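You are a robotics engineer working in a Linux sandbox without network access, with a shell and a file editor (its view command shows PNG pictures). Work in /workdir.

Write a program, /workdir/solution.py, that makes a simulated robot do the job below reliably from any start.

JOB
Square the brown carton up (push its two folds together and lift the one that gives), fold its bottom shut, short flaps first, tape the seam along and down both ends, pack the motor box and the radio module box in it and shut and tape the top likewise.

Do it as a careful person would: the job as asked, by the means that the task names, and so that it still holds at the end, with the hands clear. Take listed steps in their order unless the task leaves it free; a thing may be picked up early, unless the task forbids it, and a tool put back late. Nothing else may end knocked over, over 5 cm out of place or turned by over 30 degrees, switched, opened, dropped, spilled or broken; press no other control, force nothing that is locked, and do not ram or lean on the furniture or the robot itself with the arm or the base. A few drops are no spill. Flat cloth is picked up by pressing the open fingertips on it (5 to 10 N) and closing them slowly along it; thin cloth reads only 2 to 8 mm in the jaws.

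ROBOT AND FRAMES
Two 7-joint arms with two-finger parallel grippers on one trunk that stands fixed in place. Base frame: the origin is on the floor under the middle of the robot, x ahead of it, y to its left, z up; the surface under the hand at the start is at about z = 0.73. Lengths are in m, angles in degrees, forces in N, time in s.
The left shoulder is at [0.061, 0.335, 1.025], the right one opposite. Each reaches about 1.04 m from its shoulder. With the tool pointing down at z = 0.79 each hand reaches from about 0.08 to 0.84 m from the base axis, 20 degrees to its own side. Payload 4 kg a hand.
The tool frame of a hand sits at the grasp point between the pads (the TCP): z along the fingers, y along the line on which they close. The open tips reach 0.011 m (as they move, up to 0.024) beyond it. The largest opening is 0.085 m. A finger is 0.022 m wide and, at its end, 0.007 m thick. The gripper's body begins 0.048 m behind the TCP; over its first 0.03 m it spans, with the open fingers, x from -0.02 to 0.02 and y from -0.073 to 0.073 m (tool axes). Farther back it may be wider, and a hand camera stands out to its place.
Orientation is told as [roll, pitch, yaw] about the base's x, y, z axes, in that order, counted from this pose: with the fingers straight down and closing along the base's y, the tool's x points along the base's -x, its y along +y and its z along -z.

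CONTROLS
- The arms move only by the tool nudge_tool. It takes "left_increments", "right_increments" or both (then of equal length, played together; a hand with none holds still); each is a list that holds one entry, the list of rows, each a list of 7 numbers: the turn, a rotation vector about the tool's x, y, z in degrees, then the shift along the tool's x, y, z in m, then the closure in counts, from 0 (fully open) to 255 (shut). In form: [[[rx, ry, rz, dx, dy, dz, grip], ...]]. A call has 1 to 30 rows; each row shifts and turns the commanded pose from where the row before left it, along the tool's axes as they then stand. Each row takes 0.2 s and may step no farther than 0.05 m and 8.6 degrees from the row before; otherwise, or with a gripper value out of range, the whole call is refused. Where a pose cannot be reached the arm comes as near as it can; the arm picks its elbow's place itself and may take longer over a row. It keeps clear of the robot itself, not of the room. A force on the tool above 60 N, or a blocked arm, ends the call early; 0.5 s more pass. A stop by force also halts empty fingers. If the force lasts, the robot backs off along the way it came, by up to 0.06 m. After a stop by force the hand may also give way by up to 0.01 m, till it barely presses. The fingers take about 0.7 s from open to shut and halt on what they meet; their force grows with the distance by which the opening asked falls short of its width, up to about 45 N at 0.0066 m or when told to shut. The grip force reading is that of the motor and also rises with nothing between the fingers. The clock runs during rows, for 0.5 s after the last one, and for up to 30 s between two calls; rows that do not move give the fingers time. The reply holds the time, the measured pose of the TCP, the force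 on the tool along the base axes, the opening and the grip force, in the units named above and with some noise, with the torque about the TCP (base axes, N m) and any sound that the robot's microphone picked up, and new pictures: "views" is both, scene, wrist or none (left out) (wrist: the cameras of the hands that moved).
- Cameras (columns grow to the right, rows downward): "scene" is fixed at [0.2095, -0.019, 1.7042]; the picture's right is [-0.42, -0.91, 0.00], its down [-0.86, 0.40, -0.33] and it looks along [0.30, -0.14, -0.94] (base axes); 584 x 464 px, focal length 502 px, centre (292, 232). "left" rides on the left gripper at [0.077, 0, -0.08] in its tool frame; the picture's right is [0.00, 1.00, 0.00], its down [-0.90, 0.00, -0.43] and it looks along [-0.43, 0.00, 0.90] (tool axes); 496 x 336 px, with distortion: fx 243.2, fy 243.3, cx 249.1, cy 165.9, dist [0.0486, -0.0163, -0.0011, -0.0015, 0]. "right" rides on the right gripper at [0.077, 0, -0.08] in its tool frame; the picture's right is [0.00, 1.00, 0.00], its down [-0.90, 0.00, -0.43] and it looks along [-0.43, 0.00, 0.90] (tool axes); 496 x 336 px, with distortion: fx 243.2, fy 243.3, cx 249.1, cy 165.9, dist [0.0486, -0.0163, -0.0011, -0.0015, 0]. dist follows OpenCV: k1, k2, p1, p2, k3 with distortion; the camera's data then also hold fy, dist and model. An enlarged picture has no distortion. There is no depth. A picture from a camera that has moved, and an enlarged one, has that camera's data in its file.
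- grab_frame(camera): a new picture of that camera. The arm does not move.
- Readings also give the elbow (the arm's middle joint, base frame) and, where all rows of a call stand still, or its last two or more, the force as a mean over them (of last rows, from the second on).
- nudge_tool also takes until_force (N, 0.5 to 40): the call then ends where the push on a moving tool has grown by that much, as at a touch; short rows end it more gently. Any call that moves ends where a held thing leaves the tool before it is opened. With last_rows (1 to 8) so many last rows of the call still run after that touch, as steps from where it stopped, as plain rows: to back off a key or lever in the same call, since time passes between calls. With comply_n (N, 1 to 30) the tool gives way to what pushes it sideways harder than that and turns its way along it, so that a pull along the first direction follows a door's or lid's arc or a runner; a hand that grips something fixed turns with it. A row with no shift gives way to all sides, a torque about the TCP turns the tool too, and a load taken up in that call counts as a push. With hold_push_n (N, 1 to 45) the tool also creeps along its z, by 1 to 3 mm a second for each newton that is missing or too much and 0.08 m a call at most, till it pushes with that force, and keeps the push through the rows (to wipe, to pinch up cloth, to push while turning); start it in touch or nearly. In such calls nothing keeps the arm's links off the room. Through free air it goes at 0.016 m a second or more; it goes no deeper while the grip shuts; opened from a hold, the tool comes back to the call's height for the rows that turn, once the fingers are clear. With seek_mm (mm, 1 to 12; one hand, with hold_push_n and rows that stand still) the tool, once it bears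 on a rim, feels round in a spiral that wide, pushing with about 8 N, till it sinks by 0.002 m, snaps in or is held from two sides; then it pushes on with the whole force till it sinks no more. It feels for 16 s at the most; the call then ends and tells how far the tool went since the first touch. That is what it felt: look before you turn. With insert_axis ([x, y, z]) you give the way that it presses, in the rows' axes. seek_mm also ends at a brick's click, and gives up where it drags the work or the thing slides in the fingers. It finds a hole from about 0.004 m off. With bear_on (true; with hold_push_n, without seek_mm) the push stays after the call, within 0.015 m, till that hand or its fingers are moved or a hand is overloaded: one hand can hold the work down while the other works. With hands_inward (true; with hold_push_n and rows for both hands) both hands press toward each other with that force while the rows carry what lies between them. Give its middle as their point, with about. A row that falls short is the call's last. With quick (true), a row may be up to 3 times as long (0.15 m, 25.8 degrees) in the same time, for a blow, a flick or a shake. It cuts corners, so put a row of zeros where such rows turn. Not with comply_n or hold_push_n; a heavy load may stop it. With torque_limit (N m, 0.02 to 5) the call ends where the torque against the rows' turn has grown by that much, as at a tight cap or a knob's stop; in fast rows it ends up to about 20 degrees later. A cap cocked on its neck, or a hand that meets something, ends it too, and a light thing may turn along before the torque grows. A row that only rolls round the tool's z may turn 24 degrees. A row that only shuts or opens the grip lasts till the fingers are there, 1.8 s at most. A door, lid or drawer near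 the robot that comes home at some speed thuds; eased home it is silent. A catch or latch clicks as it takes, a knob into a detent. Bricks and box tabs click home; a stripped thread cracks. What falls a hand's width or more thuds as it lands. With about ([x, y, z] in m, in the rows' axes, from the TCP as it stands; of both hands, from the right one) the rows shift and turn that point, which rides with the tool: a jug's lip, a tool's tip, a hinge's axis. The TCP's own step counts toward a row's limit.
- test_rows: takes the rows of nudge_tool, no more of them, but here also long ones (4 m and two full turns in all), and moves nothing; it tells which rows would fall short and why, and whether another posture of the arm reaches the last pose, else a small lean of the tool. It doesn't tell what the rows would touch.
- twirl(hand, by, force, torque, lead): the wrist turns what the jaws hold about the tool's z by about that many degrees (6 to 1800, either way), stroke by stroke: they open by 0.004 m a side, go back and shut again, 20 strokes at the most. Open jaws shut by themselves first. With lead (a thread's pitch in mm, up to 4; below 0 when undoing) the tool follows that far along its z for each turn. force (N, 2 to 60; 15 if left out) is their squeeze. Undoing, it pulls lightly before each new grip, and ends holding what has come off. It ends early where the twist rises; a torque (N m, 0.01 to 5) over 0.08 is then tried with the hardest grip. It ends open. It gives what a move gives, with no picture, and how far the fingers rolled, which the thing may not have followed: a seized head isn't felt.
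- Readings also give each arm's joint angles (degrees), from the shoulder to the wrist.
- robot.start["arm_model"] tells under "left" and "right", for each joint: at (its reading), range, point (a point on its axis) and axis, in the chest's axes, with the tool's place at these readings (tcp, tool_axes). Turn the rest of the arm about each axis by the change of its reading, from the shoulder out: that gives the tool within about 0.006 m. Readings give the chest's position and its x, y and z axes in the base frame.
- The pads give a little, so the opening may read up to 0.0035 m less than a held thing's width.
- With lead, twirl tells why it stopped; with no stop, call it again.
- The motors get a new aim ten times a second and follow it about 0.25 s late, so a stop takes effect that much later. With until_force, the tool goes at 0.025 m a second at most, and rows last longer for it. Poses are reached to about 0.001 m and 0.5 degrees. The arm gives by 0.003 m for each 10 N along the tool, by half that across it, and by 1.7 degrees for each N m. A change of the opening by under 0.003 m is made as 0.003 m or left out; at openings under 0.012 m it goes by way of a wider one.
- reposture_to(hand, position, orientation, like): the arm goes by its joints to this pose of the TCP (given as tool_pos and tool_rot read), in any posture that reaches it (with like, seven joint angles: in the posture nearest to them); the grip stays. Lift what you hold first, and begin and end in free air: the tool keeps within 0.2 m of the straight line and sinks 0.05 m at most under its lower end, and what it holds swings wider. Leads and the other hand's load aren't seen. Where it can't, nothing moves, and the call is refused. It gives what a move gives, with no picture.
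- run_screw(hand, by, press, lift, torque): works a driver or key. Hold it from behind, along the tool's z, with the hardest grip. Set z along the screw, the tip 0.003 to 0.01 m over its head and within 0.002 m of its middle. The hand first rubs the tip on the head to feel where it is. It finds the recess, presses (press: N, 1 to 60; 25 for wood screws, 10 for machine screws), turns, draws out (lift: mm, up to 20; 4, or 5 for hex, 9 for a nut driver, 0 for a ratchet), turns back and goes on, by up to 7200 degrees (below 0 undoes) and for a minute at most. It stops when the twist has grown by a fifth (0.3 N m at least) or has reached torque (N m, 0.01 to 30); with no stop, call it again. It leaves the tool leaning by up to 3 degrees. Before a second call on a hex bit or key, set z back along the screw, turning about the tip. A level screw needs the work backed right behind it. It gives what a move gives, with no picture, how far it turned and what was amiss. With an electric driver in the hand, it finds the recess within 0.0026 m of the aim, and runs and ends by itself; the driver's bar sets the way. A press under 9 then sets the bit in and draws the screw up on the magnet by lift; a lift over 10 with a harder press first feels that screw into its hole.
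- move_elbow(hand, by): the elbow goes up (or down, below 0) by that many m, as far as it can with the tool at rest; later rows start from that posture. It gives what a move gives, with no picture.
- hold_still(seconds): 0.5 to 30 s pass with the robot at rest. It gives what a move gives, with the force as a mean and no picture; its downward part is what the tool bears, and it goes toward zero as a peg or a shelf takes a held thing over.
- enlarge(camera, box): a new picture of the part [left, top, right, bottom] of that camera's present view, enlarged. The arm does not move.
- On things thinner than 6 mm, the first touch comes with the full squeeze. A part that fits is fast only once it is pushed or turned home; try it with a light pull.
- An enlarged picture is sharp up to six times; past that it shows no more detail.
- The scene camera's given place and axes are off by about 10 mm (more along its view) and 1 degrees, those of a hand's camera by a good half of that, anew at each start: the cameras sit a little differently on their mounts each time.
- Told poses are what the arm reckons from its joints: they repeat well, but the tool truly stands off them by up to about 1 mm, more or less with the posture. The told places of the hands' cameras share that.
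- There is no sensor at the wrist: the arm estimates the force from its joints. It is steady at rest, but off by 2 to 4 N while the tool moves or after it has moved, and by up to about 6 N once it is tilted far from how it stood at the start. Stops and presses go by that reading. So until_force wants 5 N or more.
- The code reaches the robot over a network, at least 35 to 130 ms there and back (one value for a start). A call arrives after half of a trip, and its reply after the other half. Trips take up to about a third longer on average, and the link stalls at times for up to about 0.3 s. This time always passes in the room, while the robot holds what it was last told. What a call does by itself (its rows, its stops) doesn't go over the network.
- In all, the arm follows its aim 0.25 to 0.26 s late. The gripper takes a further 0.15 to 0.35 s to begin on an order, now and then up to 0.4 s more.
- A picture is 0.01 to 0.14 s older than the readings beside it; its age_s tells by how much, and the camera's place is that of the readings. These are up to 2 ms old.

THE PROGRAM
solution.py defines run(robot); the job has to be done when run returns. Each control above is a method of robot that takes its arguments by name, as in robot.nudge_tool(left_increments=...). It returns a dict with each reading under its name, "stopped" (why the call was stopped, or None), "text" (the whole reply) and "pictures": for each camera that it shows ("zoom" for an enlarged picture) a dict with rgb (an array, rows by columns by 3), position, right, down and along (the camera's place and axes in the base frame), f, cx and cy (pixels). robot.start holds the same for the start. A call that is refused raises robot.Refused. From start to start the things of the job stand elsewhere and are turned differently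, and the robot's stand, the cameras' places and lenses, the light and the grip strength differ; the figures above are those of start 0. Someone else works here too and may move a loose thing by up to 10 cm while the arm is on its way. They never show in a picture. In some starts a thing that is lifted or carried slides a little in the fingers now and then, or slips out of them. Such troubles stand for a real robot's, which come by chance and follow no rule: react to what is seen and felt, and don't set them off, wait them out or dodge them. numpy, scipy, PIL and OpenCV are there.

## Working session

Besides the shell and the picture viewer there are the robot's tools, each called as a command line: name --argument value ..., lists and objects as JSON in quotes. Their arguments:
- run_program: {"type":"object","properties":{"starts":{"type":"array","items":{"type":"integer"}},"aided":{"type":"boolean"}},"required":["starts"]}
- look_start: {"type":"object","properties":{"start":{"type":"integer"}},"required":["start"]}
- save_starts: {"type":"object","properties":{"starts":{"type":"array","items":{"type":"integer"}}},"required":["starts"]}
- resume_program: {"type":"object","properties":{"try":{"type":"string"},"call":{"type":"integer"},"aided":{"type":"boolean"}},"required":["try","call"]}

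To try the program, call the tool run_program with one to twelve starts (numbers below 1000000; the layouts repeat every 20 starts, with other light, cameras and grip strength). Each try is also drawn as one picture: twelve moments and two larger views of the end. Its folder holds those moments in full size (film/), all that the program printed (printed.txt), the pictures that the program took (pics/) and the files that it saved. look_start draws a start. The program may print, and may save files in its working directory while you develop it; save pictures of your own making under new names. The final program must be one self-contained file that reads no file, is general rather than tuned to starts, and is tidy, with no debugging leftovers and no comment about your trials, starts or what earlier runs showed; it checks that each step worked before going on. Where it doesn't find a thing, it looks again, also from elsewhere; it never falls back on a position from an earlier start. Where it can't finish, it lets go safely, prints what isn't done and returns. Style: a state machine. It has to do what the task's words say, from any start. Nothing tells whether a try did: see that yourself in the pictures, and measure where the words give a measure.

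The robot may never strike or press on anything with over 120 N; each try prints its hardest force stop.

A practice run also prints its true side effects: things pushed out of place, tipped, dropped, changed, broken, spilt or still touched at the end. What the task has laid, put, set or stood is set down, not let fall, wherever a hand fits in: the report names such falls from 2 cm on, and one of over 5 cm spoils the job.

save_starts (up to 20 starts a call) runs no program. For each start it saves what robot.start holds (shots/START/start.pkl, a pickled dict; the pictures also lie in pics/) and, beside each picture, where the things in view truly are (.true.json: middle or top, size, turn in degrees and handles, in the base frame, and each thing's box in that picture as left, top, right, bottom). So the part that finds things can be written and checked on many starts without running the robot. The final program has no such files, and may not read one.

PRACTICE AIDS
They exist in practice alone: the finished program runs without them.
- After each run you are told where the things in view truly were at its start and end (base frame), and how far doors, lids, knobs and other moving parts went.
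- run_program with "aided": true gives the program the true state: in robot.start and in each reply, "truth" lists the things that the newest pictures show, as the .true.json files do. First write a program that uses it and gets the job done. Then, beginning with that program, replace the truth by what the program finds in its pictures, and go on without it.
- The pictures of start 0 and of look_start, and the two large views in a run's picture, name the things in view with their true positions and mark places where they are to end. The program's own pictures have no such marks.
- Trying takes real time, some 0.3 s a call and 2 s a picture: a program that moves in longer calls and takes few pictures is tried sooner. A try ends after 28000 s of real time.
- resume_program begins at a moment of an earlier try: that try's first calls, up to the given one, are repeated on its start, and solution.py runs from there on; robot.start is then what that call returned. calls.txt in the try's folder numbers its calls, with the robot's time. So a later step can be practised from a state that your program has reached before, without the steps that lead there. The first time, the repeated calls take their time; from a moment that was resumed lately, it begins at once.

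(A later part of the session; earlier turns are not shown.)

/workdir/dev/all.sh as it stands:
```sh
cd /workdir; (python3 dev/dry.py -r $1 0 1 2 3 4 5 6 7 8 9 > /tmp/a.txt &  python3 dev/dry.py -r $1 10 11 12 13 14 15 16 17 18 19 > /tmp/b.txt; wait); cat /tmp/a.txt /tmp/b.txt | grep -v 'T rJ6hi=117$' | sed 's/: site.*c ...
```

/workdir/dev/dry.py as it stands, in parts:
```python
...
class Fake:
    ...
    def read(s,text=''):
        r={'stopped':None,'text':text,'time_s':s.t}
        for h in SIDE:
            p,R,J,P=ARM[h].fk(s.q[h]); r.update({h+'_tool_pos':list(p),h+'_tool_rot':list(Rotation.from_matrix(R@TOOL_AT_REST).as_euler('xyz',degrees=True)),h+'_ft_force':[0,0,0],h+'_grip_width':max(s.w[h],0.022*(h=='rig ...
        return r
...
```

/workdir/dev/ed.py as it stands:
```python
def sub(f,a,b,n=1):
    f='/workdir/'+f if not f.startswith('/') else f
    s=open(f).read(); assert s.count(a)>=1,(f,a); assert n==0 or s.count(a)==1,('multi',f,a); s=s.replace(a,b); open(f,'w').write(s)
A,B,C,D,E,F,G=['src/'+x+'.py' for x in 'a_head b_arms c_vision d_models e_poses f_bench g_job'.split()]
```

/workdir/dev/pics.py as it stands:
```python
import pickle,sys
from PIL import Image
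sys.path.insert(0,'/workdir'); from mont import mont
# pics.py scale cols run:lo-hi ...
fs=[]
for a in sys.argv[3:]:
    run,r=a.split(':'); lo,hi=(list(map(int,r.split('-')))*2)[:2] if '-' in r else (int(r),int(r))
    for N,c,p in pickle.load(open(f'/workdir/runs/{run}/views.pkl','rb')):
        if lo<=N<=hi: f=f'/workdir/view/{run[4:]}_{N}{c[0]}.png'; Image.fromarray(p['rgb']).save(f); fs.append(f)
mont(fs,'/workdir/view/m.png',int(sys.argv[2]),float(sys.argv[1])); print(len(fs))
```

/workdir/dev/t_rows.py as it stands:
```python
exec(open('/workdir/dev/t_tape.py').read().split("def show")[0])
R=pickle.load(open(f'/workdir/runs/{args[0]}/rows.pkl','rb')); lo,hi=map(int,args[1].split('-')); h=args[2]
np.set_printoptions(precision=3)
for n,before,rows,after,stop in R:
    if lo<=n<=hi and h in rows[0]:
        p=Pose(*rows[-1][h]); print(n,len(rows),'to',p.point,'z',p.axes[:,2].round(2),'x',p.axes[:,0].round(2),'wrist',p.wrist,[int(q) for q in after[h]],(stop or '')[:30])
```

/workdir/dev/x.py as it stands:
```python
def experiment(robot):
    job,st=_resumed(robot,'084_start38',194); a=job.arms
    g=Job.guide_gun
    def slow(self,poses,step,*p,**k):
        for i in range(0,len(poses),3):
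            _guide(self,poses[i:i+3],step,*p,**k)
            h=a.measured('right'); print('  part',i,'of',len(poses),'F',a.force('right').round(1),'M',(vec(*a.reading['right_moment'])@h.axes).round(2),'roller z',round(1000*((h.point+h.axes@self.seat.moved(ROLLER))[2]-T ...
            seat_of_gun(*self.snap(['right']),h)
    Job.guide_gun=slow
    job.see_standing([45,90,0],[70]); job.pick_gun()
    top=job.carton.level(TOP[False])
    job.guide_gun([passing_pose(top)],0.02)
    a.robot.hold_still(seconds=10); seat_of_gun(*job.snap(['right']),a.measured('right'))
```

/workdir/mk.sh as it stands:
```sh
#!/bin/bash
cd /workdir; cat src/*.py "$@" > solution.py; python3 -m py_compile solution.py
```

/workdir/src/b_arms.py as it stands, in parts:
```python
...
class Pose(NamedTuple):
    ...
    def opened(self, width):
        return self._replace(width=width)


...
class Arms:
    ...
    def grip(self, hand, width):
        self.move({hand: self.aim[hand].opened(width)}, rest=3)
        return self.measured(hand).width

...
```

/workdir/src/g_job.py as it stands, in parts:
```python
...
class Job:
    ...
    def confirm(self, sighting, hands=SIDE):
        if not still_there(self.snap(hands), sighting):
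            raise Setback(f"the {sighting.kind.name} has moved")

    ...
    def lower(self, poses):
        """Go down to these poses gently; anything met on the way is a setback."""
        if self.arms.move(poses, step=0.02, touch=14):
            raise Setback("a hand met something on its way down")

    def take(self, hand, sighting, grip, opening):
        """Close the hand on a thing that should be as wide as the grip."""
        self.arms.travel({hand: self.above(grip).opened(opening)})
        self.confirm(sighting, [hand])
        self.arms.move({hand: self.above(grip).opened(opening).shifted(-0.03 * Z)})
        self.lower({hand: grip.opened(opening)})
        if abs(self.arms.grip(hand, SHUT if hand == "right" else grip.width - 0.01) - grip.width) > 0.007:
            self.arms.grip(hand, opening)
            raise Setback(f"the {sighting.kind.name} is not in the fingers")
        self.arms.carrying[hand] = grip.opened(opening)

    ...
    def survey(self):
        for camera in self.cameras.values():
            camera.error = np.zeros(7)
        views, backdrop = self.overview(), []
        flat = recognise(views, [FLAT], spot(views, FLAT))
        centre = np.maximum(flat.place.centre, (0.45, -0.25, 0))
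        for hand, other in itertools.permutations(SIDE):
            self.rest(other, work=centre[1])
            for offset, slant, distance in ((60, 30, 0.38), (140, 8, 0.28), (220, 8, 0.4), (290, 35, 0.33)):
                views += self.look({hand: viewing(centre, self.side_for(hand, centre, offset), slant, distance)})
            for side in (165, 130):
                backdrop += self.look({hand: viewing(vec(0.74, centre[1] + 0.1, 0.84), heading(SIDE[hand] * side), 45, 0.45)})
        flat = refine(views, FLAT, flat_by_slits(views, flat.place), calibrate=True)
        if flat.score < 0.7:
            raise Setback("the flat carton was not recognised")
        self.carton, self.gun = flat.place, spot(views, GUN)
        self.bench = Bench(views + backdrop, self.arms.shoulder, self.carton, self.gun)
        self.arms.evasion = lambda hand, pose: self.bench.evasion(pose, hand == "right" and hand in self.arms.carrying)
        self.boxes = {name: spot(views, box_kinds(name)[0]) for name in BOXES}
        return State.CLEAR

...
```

```bash
cd /workdir; time bash dev/all.sh 3 | grep -v rcarton=-14 | head -40; ./mk.sh dev/hook.py dev/x.py
```

```text
== 0
     survey:279/T rJ7=175
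== 1
     survey:279/T rJ7=169
     tape:418/run_gun:492/guide_gun:452 rJ6hi=117
     put_gun_back:423/return_gun:522/guide_gun:452 rJ6hi=117
     U.tape:418/run_gun:492/guide_gun:452 rJ6hi=117
== 2
     survey:279/T rJ7=175
== 3
     put_gun_back:423/return_gun:521 rJ6hi=117
     put_gun_back:423/return_gun:522/guide_gun:452 rJ6hi=117
     U.tape:418/run_gun:496/swing:477/guide_gun:452 rleaf/cloth=5
     U.put_gun_back:423/return_gun:522/guide_gun:452 rJ6hi=117
== 4
     put_gun_back:423/return_gun:522/guide_gun:452 rJ6hi=117
     U.tape:418/run_gun:492/guide_gun:452 rJ6hi=117
== 5
     put_gun_back:423/return_gun:522/guide_gun:452 rJ6hi=117
== 6
     U.tape:418/run_gun:496/swing:477/guide_gun:452 rleaf/cloth=5
     U.put_gun_back:423/return_gun:522/guide_gun:452 rJ6hi=117
== 7
     tape:417/pick_gun:470/guide_gun:452 rleaf/cloth=4
     put_gun_back:423/return_gun:526/guide_gun:452 rleaf/cloth=4
     turn:553/carry_carton:195 lleaf/cloth=2
     turn:553/carry_carton:197 lleaf/cloth=2
     U.tape:417/pick_gun:470/guide_gun:452 rleaf/cloth=-2
     U.tape:418/run_gun:509/swing:477/guide_gun:452 rJ6hi=117
     U.tape:418/run_gun:510/begin:486/roll:480/guide_gun:452 rJ6hi=117
     U.put_gun_back:423/return_gun:526/guide_gun:452 rleaf/cloth=-2
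== 8
     survey:279/T rJ7=173
     put_gun_back:423/return_gun:522/guide_gun:452 rJ6hi=117
== 9
     fold_short:373/lower:156 arms=14
     fold_short:375 arms=14
     fold_short:376 arms=13
== 10
     put_gun_back:423/return_gun:522/guide_gun:452 rJ6hi=117
real	1m19.107s
user	2m36.123s
sys	0m0.135s
```

resume_program --try "084_start38" --call 194 --aided true

```text
start 38: the program ran to its end; ended at 431 s after 48 calls; force stops 0; side effects: tape gun is still touched; picture: runs/086_start38/film.png
truly, at the start (base frame, m): motor box middle [0.429, -0.096, 0.75], turned 27.0 degrees; brown carton inside top [0.321, -0.336, 0.803], turned -69.0 degrees; radio module box middle [0.55, 0.053, 0.746], turned 142.0 degrees; brown carton back bottom flap middle [0.332, -0.482, 0.741], turned to 0.0 degrees (shut 90.0, open 0.0); brown carton back wall middle [0.41, -0.452, 0.741], turned to 178.0 degrees (shut 90.0, open 0.0); brown carton front bottom flap middle [0.282, -0.351, 0.732], turned to 0.0 degrees (shut 90.0, open 0.0); brown carton back top flap middle [0.489, -0.422, 0.741], turned to 0.0 degrees (shut 90.0, open 0.0); brown carton left bottom flap middle [0.275, -0.321, 0.738], turned to 0.0 degrees (shut 90.0, open 0.0); brown carton left wall middle [0.35, -0.293, 0.738], turned to 2.0 degrees (shut 90.0, open 0.0); brown carton front top flap middle [0.439, -0.291, 0.732], turned to 0.0 degrees (shut 90.0, open 0.0); brown carton left top flap middle [0.424, -0.264, 0.738], turned to 0.0 degrees (shut 90.0, open 0.0); folded orange t-shirt middle [0.39, 0.268, 0.761], turned -89.0 degrees; red tape gun middle [0.56, -0.624, 0.759], turned 15.0 degrees; folded orange t-shirt middle [0.393, 0.272, 0.74], turned -91.0 degrees
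truly, at the end (base frame, m): brown carton middle [0.476, -0.057, 0.849], turned -174.0 degrees; motor box middle [0.571, 0.452, 0.75], turned 0.0 degrees; brown carton inside top [0.483, -0.128, 0.891], turned -174.0 degrees; radio module box middle [0.571, 0.332, 0.746], turned 180.0 degrees; red tape gun middle [0.646, -0.241, 0.995], turned 5.0 degrees; brown carton back bottom flap middle [0.485, -0.177, 0.925], turned to 39.8 degrees (shut 90.0, open 0.0); brown carton left bottom flap middle [0.548, -0.12, 0.895], turned to 87.3 degrees (shut 90.0, open 0.0); brown carton left wall middle [0.583, -0.117, 0.849], turned to 88.5 degrees (shut 90.0, open 0.0); brown carton back wall middle [0.488, -0.2, 0.849], turned to 91.5 degrees (shut 90.0, open 0.0); brown carton front bottom flap middle [0.478, -0.08, 0.924], turned to 40.4 degrees (shut 90.0, open 0.0); carton leaflet middle [0.76, -0.241, 0.863], turned -87.0 degrees; brown carton right bottom flap middle [0.416, -0.136, 0.895], turned to 87.2 degrees (shut 90.0, open 0.0); brown carton left top flap middle [0.583, -0.117, 0.769], turned to 0.0 degrees (shut 90.0, open 0.0); folded orange t-shirt middle [0.39, 0.268, 0.761], turned -89.0 degrees; brown carton right wall middle [0.381, -0.139, 0.849], turned to 88.5 degrees (shut 90.0, open 0.0); folded orange t-shirt middle [0.393, 0.272, 0.74], turned -91.0 degrees
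truly, parts that move: brown carton back bottom flap turns from 90 (shut) to 0 (open) degrees: 0 at the start, 0 to 39.8 on the way, 39.8 at the end; brown carton back wall turns from 90 (shut) to 0 (open) degrees: 178 at the start, 91.5 to 178 on the way, 91.5 at the end; brown carton front bottom flap turns from 90 (shut) to 0 (open) degrees: 0 at the start, 0 to 40.4 on the way, 40.4 at the end; brown carton back top flap turns from 90 (shut) to 0 (open) degrees: 0 at the start, -0.3 to 0 on the way, -0.3 at the end; brown carton left bottom flap turns from 90 (shut) to 0 (open) degrees: 0 at the start, 0 to 87.3 on the way, 87.3 at the end; brown carton left wall turns from 90 (shut) to 0 (open) degrees: 2 at the start, 2 to 88.5 on the way, 88.5 at the end; brown carton front top flap turns from 90 (shut) to 0 (open) degrees: 0 at the start, 0 to 1.4 on the way, 1.4 at the end; brown carton left top flap turns from 90 (shut) to 0 (open) degrees: 0 at the start, 0 to 0 on the way, 0 at the end
```

```bash
cd /workdir; grep -E "part|seat|heard" runs/086_start38/log.txt | cut -c1-140 | tail -18; cat /tmp/b.txt | grep -v 'rJ6hi=117$\|rcarton=-14' | sed 's/: site.*calls=[0-9]* \[\]//' | cut -c1-120
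```

```text
      [221] seat [-4.2  1.1  2.3] -11.8 roller [2.  1.1 2.1] true centre [ 43.  -17.9  -7.8]
  part 9 of 29 F [-0.6 -1.3 -3. ] M [ 0.16 -0.02 -0.04] roller z 32 y_z -0.0 grip 24.1 0.022
      [223] seat [-3.9  1.5  2.7] -11.8 roller [2.2 1.5 2.4] true centre [ 43.5 -18.   -7.7]
  part 12 of 29 F [-1.   0.8 -3.2] M [-0.24 -0.08  0.02] roller z 33 y_z -0.18 grip 24.7 0.022
      [225] seat [-3.9  1.3  1.9] -10.6 roller [3.  1.3 5.5] true centre [ 43.8 -18.1  -7.3]
  part 15 of 29 F [-0.4  1.9 -2.9] M [-0.57  0.06  0.2 ] roller z 32 y_z -0.42 grip 23.3 0.022
      [227] seat [-3.1  1.1  3.3] -11.2 roller [3.4 1.1 4.9] true centre [ 44.6 -17.9  -6.5]
  part 18 of 29 F [-1.   0.5 -4.5] M [-0.21  0.06  0.14] roller z 29 y_z -0.62 grip 23.6 0.022
      [229] seat [-2.7  0.8  2.5] -11.2 roller [3.8 0.8 4.1] true centre [ 44.7 -17.3  -7.4]
  part 21 of 29 F [-0.6  1.6 -4.7] M [-0.25 -0.15  0.24] roller z 21 y_z -0.77 grip 23.8 0.022
      [231] seat [-3.5  0.9  3.2] -12.2 roller [2.4 0.9 1.6] true centre [ 44.2 -17.5  -7.5]
  part 24 of 29 F [-0.6  0.9 -4.7] M [-0.08 -0.11 -0.09] roller z 17 y_z -0.86 grip 24.0 0.022
      [233] seat [-3.7  0.9  1.5] -10.0 roller [3.5 0.9 6.9] true centre [ 43.8 -17.9  -7.5]
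  part 27 of 29 F [ 0.1  2.2 -8.9] M [ 0.25 -0.38  0.24] roller z 39 y_z -0.81 grip 24.1 0.022
      [235] seat [-3.6  0.9  2.2] -11.2 roller [2.9 0.9 3.6] true centre [ 44.3 -17.8  -7.9]
  part 0 of 1 F [ 0.7  1.7 -7.1] M [-0.24 -0.1   0.09] roller z 120 y_z -0.17 grip 23.8 0.022
      [240] seat [-3.4  1.   2. ] -10.9 roller [3.3 1.  4.4] true centre [ 44.1 -17.6  -7.9]
      [242] seat [-3.5  1.   1.7] -10.8 roller [3.3 1.  4.6] true centre [ 44.1 -17.6  -7.9]
== 10
== 11
     survey:279/T rJ7=173
== 12
== 13
== 14
     tape:418/run_gun:505/T arms=13
== 15
== 16
     fold_short:373/lower:156 arms=15
     fold_short:375 arms=15
     fold_short:376 arms=13
== 17
== 18
     survey:279/T rJ7=175
== 19
     survey:279/T rJ7=172
```

```bash
cd /workdir; sed -i 's/for side in (165, 130)/for side in (150, 118)/' src/g_job.py; grep -B14 -A1 "setback" runs/084_start28/log.txt | cut -c1-150; grep -B6 -A4 "setback" runs/084_start21/log.txt | cut -c1-170; grep -B4 -A4 "setback" runs/084_start20/log.txt | cut -c1-170; grep -c "^tape the seam" runs/084_*/log.txt
```

```text
   [203] saw tape gun [ 0.47  -0.662] -4.2 [] q=0.96 moved 59 err [-1.2 -0.9] -0.2  (0.3s)
   [205] saw tape gun [ 0.471 -0.662] -4.4 [] q=0.88 moved 1 err [ 0.2 -1.2] -0.4  (0.1s)
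      [210] confirm tape gun 136/139
      [214] seat [-3.   0.3  0.5] -10.7 roller [3.8 0.3 3.6] true centre [ 44.6 -16.8  -9.5]
        [221] roller [  19. -126. -130.] 35 FR [-3.7 -0.4 -4.8] Mz 0.86 FL [ 0. -2. -0.] w 0.022 J6 100 
        [228] roller [ 125. -125.  -48.] 80 FR [-5.1 -1.  -2.9] Mz 0.81 FL [-0.  0. -0.] w 0.022 J6 104 
      [229] confirm upturned carton 138/148
      [230] seat [ 4.4  1.2 -0.6] -9.2 roller [12.1  1.2  7.3] true centre [ 51.2 -17.4  -9.4]
        [233] roller [124.  -0. -44.] 80 FR [-4.6 -0.3 -3.3] Mz 0.76 FL [-0.  1.  1.] w 0.022 J6 101 
      [236] run_gun l lag [ 0. -0.  9.] F [-1.  1. 10.]
        [237] roller [108.  -1. -42.] 77 FR [ 3.   0.1 -3. ] Mz -0.61 FL [-3.  1. 10.] w 0.022 J6 101 
        [238] roller [101.  -1. -42.] 77 FR [ 4.7 -0.4 -2.2] Mz -0.71 FL [-4.  1. 10.] w 0.0227 J6 101 
        [239] roller [ 93.   0. -41.] 77 FR [ 5.4  0.6 -1.3] Mz -0.6 FL [-5.  0.  9.] w 0.0237 J6 101 
      at [('tape', 1552), ('run_gun', 1632), ('begin', 1622)] (array([ 0.382, -0.178,  0.918]), [55, 43, -13, 67, 19, 66, -76]) (array([ 0.548, -0.165
setback: the tape did not take hold
      [242] heard: snap
   [48] saw motor box [0.539 0.138] -0.2 [] q=0.91 moved 1 err [ 0.5 -0. ] -0.2  (0.1s)
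      [50] confirm motor box 75/75
   [68] saw radio module box [ 0.466 -0.012] -22.3 [] q=1.00 moved 3 err [-0.1 -0.8] 1.7  (0.1s)
   [72] saw radio module box [ 0.467 -0.011] -23.3 [] q=0.97 moved 1 err [ 1. -0.] 0.7  (0.1s)
      [74] confirm radio module box 91/91
      at [('clear', 1427), ('pick_box', 1385), ('take', 1303)] (array([ 0.467, -0.011,  0.765]), [44, 48, 7, 88, -8, 43, -9]) (array([ 0.45 , -0.37 ,  1.061]), [2, 11, 10
setback: the radio module box is not in the fingers
move the boxes out of the way
   [81] t=121 [8, 11, 17, 91, -3, 77, 39] [2, 11, 10, 90, -2, 78, 38]
   [86] saw radio module box [ 0.528 -0.067] -23.9 [] q=1.00 moved 83 err [ 0.3 -0.6] 0.1  (0.4s)
   [93] saw radio module box [ 0.528 -0.065] -23.9 [] q=1.00 moved 1 err [0.  0.7] 0.1  (0.1s)
      [82] lower l lag [ 4.  0. 10.] F [ 4. -0.  8.]
      [83] grip l lag [ 3.  1. 19.] F [-4.  6. 22.]
      [84] stop: stopped in row 3 (left hand): the held thing left the tool; the commanded pose is now the measured one
      at [('clear', 1427), ('pick_box', 1386), ('rise', 309)] (array([0.69 , 0.033, 0.818]), [13, 59, -13, 54, -5, 57, 65]) (array([ 0.449, -0.37 ,  1.059]), [0, 11, 7, 9
setback: a thing slipped out of the fingers
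move the boxes out of the way
   [91] t=140 [-4, 11, 1, 90, 0, 77, 36] [0, 11, 7, 90, -1, 77, 37]
   [96] saw radio module box [0.689 0.075] -83.5 [] q=0.86 moved 49 err [-1.  -1.3] 0.5  (0.4s)
   [102] saw radio module box [0.689 0.076] -83.3 [] q=0.84 moved 1 err [-1.   0.1] 0.7  (0.1s)
runs/084_start20/log.txt:2
runs/084_start21/log.txt:2
runs/084_start27/log.txt:2
runs/084_start28/log.txt:3
runs/084_start32/log.txt:2
runs/084_start37/log.txt:3
runs/084_start38/log.txt:6
runs/084_start43/log.txt:6
```

```bash
cd /workdir; grep -B10 "setback" runs/084_start20/log.txt | head -7| cut -c1-170; python3 dev/t_rows.py 084_start20 78-84 left | cut -c1-170; python3 dev/pics.py 0.8 3 084_start20:68-96 >/dev/null
```

```text
   [49] saw motor box [0.495 0.078] -19.6 [] q=1.00 moved 1 err [-1.2 -1. ] 2.4  (0.1s)
   [53] saw motor box [0.495 0.078] -21.3 [] q=0.91 moved 1 err [-0.7 -0.5] 0.7  (0.1s)
      [55] confirm motor box 69/69
   [74] saw radio module box [0.692 0.026] -81.1 [] q=0.97 moved 5 err [-0.7 -1. ] -0.1  (0.4s)
   [78] saw radio module box [0.692 0.026] -81.2 [] q=0.94 moved 0 err [-0.6 -0.6] -0.2  (0.1s)
      [80] confirm radio module box 78/81
      [82] lower l lag [ 4.  0. 10.] F [ 4. -0.  8.]
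79 1 to [0.691 0.033 0.865] z [ 0.05 -0.31 -0.95] x [ 0.14 -0.94  0.31] wrist [0.677 0.127 1.159] [13, 57, -12, 51, -6, 63, 64] 
81 1 to [0.691 0.033 0.835] z [ 0.05 -0.31 -0.95] x [ 0.14 -0.94  0.31] wrist [0.677 0.127 1.129] [13, 58, -12, 53, -6, 59, 64] 
82 4 to [0.691 0.033 0.765] z [ 0.05 -0.31 -0.95] x [ 0.14 -0.94  0.31] wrist [0.677 0.127 1.059] [13, 63, -12, 56, -5, 51, 66] 
83 4 to [0.691 0.033 0.765] z [ 0.05 -0.31 -0.95] x [ 0.14 -0.94  0.31] wrist [0.677 0.127 1.059] [13, 62, -12, 57, -5, 51, 66] 
84 4 to [0.691 0.033 0.855] z [ 0.05 -0.31 -0.95] x [ 0.14 -0.94  0.31] wrist [0.677 0.127 1.149] [13, 59, -13, 54, -5, 57, 65] stopped in row 3 (left hand): 
```

View /workdir/view/m.png

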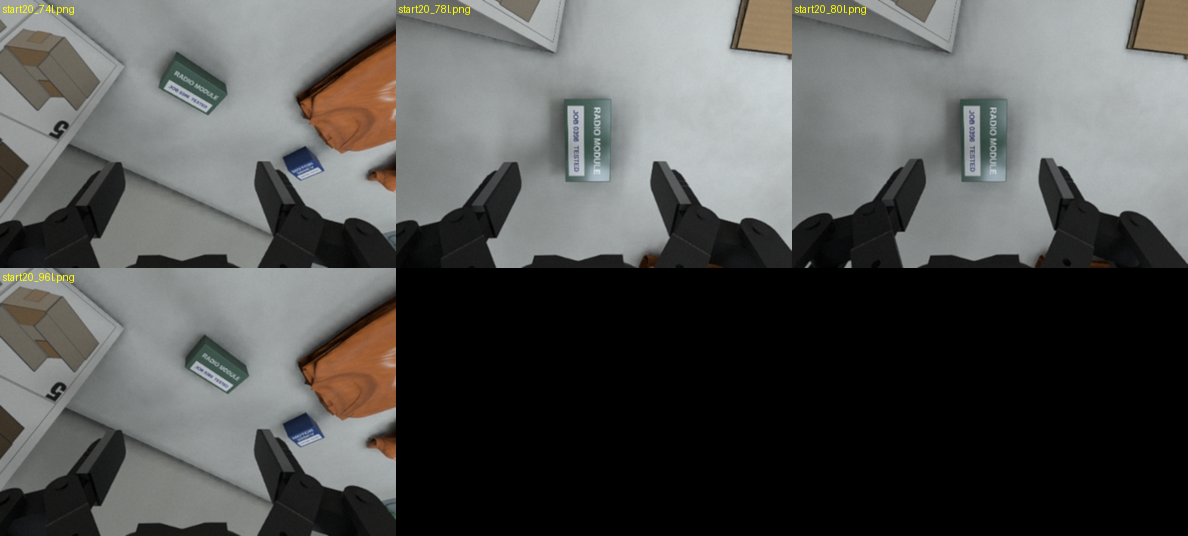

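```bash
cd /workdir; sed -n '/^def still_there/,/^$/p;/^class Outline/,/^def /p' src/c_vision.py src/d_models.py
```

```text
class Outline:
    """Points on the outline of convex solids in one view, each tied to two of their corners."""

    def __init__(self, view, solids, spacing=4.0):
        self.view = view
        cover = np.zeros(view.light.shape, np.uint8)
        ends, shares, normals, first = [], [], [], 0
        for solid in solids:
            pixels = view.project(solid).clip(-3000, 3000)
            hull = cv2.convexHull(pixels.astype(np.float32), returnPoints=False)[:, 0]
            cv2.fillConvexPoly(cover, np.round(pixels[hull] * 16).astype(np.int32), 1, shift=4)
            for start, end in zip(hull, np.roll(hull, -1)):
                edge = pixels[end] - pixels[start]
                count = round(min(np.linalg.norm(edge), 600) / spacing)
                if count:
                    ends += [(first + start, first + end)] * count
                    shares += list((np.arange(count) + 0.5) / count)
                    normals += [unit(vec(edge[1], -edge[0]))] * count
            first += len(solid)
        self.ends = np.array(ends, int).reshape(-1, 2)
        self.shares, self.normals = np.array(shares)[:, None], np.array(normals).reshape(-1, 2)
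        self.pixels = self._project(solids)
        if len(ends):
            beyond = self.pixels[:, None] + self.normals[:, None] * vec(2.5, 4.5)[:, None]
            self._keep((view.sample(cover, beyond) + view.sample(view.hidden, beyond, 1)).max(axis=1) < 0.3)

    def _project(self, solids):
        corners = np.vstack(solids)[self.ends]
        return self.view.project(corners[:, 0] + self.shares * (corners[:, 1] - corners[:, 0]))

    def _keep(self, kept):
        self.ends, self.shares = self.ends[kept], self.shares[kept]
        self.normals, self.pixels = self.normals[kept], self.pixels[kept]

    def snap(self, mask, reach):
        """Move each point to the nearby rim of the mask; drop those that find none."""
        if not len(self.pixels):
            return
        steps = np.arange(-reach - 3, reach + 3.25, 0.5)
        inside = self.view.sample(mask, self.pixels[:, None] + self.normals[:, None] * steps[:, None])
        windows = np.lib.stride_tricks.sliding_window_view(inside, 13, axis=1)
        fall = windows @ np.sign(np.arange(6, -7, -1)) / 6
        best = np.argmax(fall - 0.15 * np.abs(steps[6:-6]) / reach, axis=1)
        self.pixels = self.pixels + self.normals * steps[6:-6][best, None]
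        steps = np.arange(-2.75, 3, 0.5)
        colours = self.view.sample(self.view.rgb, self.pixels[:, None] + self.normals[:, None] * steps[:, None])
        slope = np.einsum("ijk,ik->ij", np.diff(colours, axis=1), colours[:, -1] - colours[:, 0])
        weights = (slope / (slope.max(axis=1, keepdims=True) + 1e-9)).clip(0.5, 1) - 0.499
        self.pixels += self.normals * (weights @ (steps[1:] - 0.25) / weights.sum(axis=1))[:, None]
        self._keep(fall.max(axis=1) > 0.65)

    def misses(self, solids):
        return np.sum((self._project(solids) - self.pixels) * self.normals, axis=1) + self.view.camera.error[6]


def search(views, colours, shape, centre, yaws, radius):
def still_there(views, sighting):
    """Whether the views show the thing's outline where it was sighted."""
    expected = found = 0
    for view in views:
        outline = Outline(view, sighting.solids)
        expected += len(outline.pixels)
        distance = np.linalg.norm(view.position - np.vstack(sighting.solids), axis=1).min()
        outline.snap(view.mask(sighting.kind.colours), round(0.007 * view.focal[0] / max(distance, 0.1)))
        found += len(outline.pixels)
    return (found + 10) / (expected + 10) > 0.65
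```

```bash
cd /workdir; python3 - <<'E'
import re,glob,numpy as np
for d in sorted(glob.glob('runs/08[124]_*')):
    t=open(d+'/log.txt').read(); out=[]
    for part in t.split('confirm tape gun')[1:]:
        S=[np.array(m.split(),float) for m in re.findall(r'\] seat \[(.*?)\]',part)]
        N=np.array([-6,0,1])
        if S: out.append([round(float(np.linalg.norm(S[0]-N)),1)]+[round(float(np.linalg.norm(s-(S[0]-N)/2-N)),1) for s in S[1:]])
    print(d[5:],out)
E
```

```text
081_start1 [[0.5, 1.4, 3.0], [2.1, 2.9, 4.4]]
081_start12 []
081_start14 [[3.0, 3.9, 3.3], [2.9, 0.7, 2.5]]
081_start2 [[2.1, 1.9, 2.0], [1.6, 0.8, 5.5]]
081_start3 [[1.5, 2.5, 4.7], [1.1, 1.6, 5.3]]
081_start5 []
081_start6 [[2.6, 2.0, 2.7], [2.5, 2.5, 3.9]]
081_start8 [[4.3, 1.5], [1.2, 1.5, 3.8], [3.5, 1.4, 0.9]]
082_start24 [[2.3, 1.1, 4.2], [2.7, 2.0, 4.5]]
082_start25 [[0.7, 4.2, 4.0], [1.4, 1.9, 2.2]]
082_start29 [[2.0, 1.5, 2.4], [2.8, 2.0, 4.3]]
082_start31 [[1.4, 0.6, 2.2], [2.4, 1.8, 2.5]]
082_start33 [[2.8, 3.8, 9.9], [3.2, 2.6, 4.9]]
082_start36 [[0.6, 1.2, 3.1], [1.0, 0.9, 2.9]]
082_start37 [[4.6, 7.8, 7.7, 7.4]]
082_start39 [[1.6, 1.6, 3.2], [2.2, 0.9, 3.0]]
084_start20 [[2.7, 2.6, 5.1], [3.2, 2.9, 5.9]]
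084_start21 [[5.3, 3.3, 2.3], [2.8, 1.5, 3.1]]
084_start27 [[7.0, 4.6, 11.3], [3.4, 7.0, 8.9]]
084_start28 [[3.1, 9.1, 16.1], [0.5, 2.2, 3.8], [0.9, 9.8, 10.7]]
084_start32 [[2.6, 1.8, 3.6], [2.9, 3.2, 5.2]]
084_start37 [[1.8, 3.7, 3.8], [2.0, 2.6, 5.0], [2.0, 3.1, 5.7]]
084_start38 [[1.6, 3.8]]
084_start43 [[0.9, 0.7], [1.3, 1.3, 6.9], [0.2, 2.0]]
```

```bash
cd /workdir; cat > /tmp/e.py <<'E'
exec(open('/workdir/dev/ed.py').read())
sub(G,'''        self.lower({hand: grip.opened(opening)})
''','''        self.lower({hand: grip.opened(opening)})
        self.confirm(sighting, [hand])
''')
E
python3 /tmp/e.py; ./mk.sh dev/hook.py
```

```text
(no output)
```

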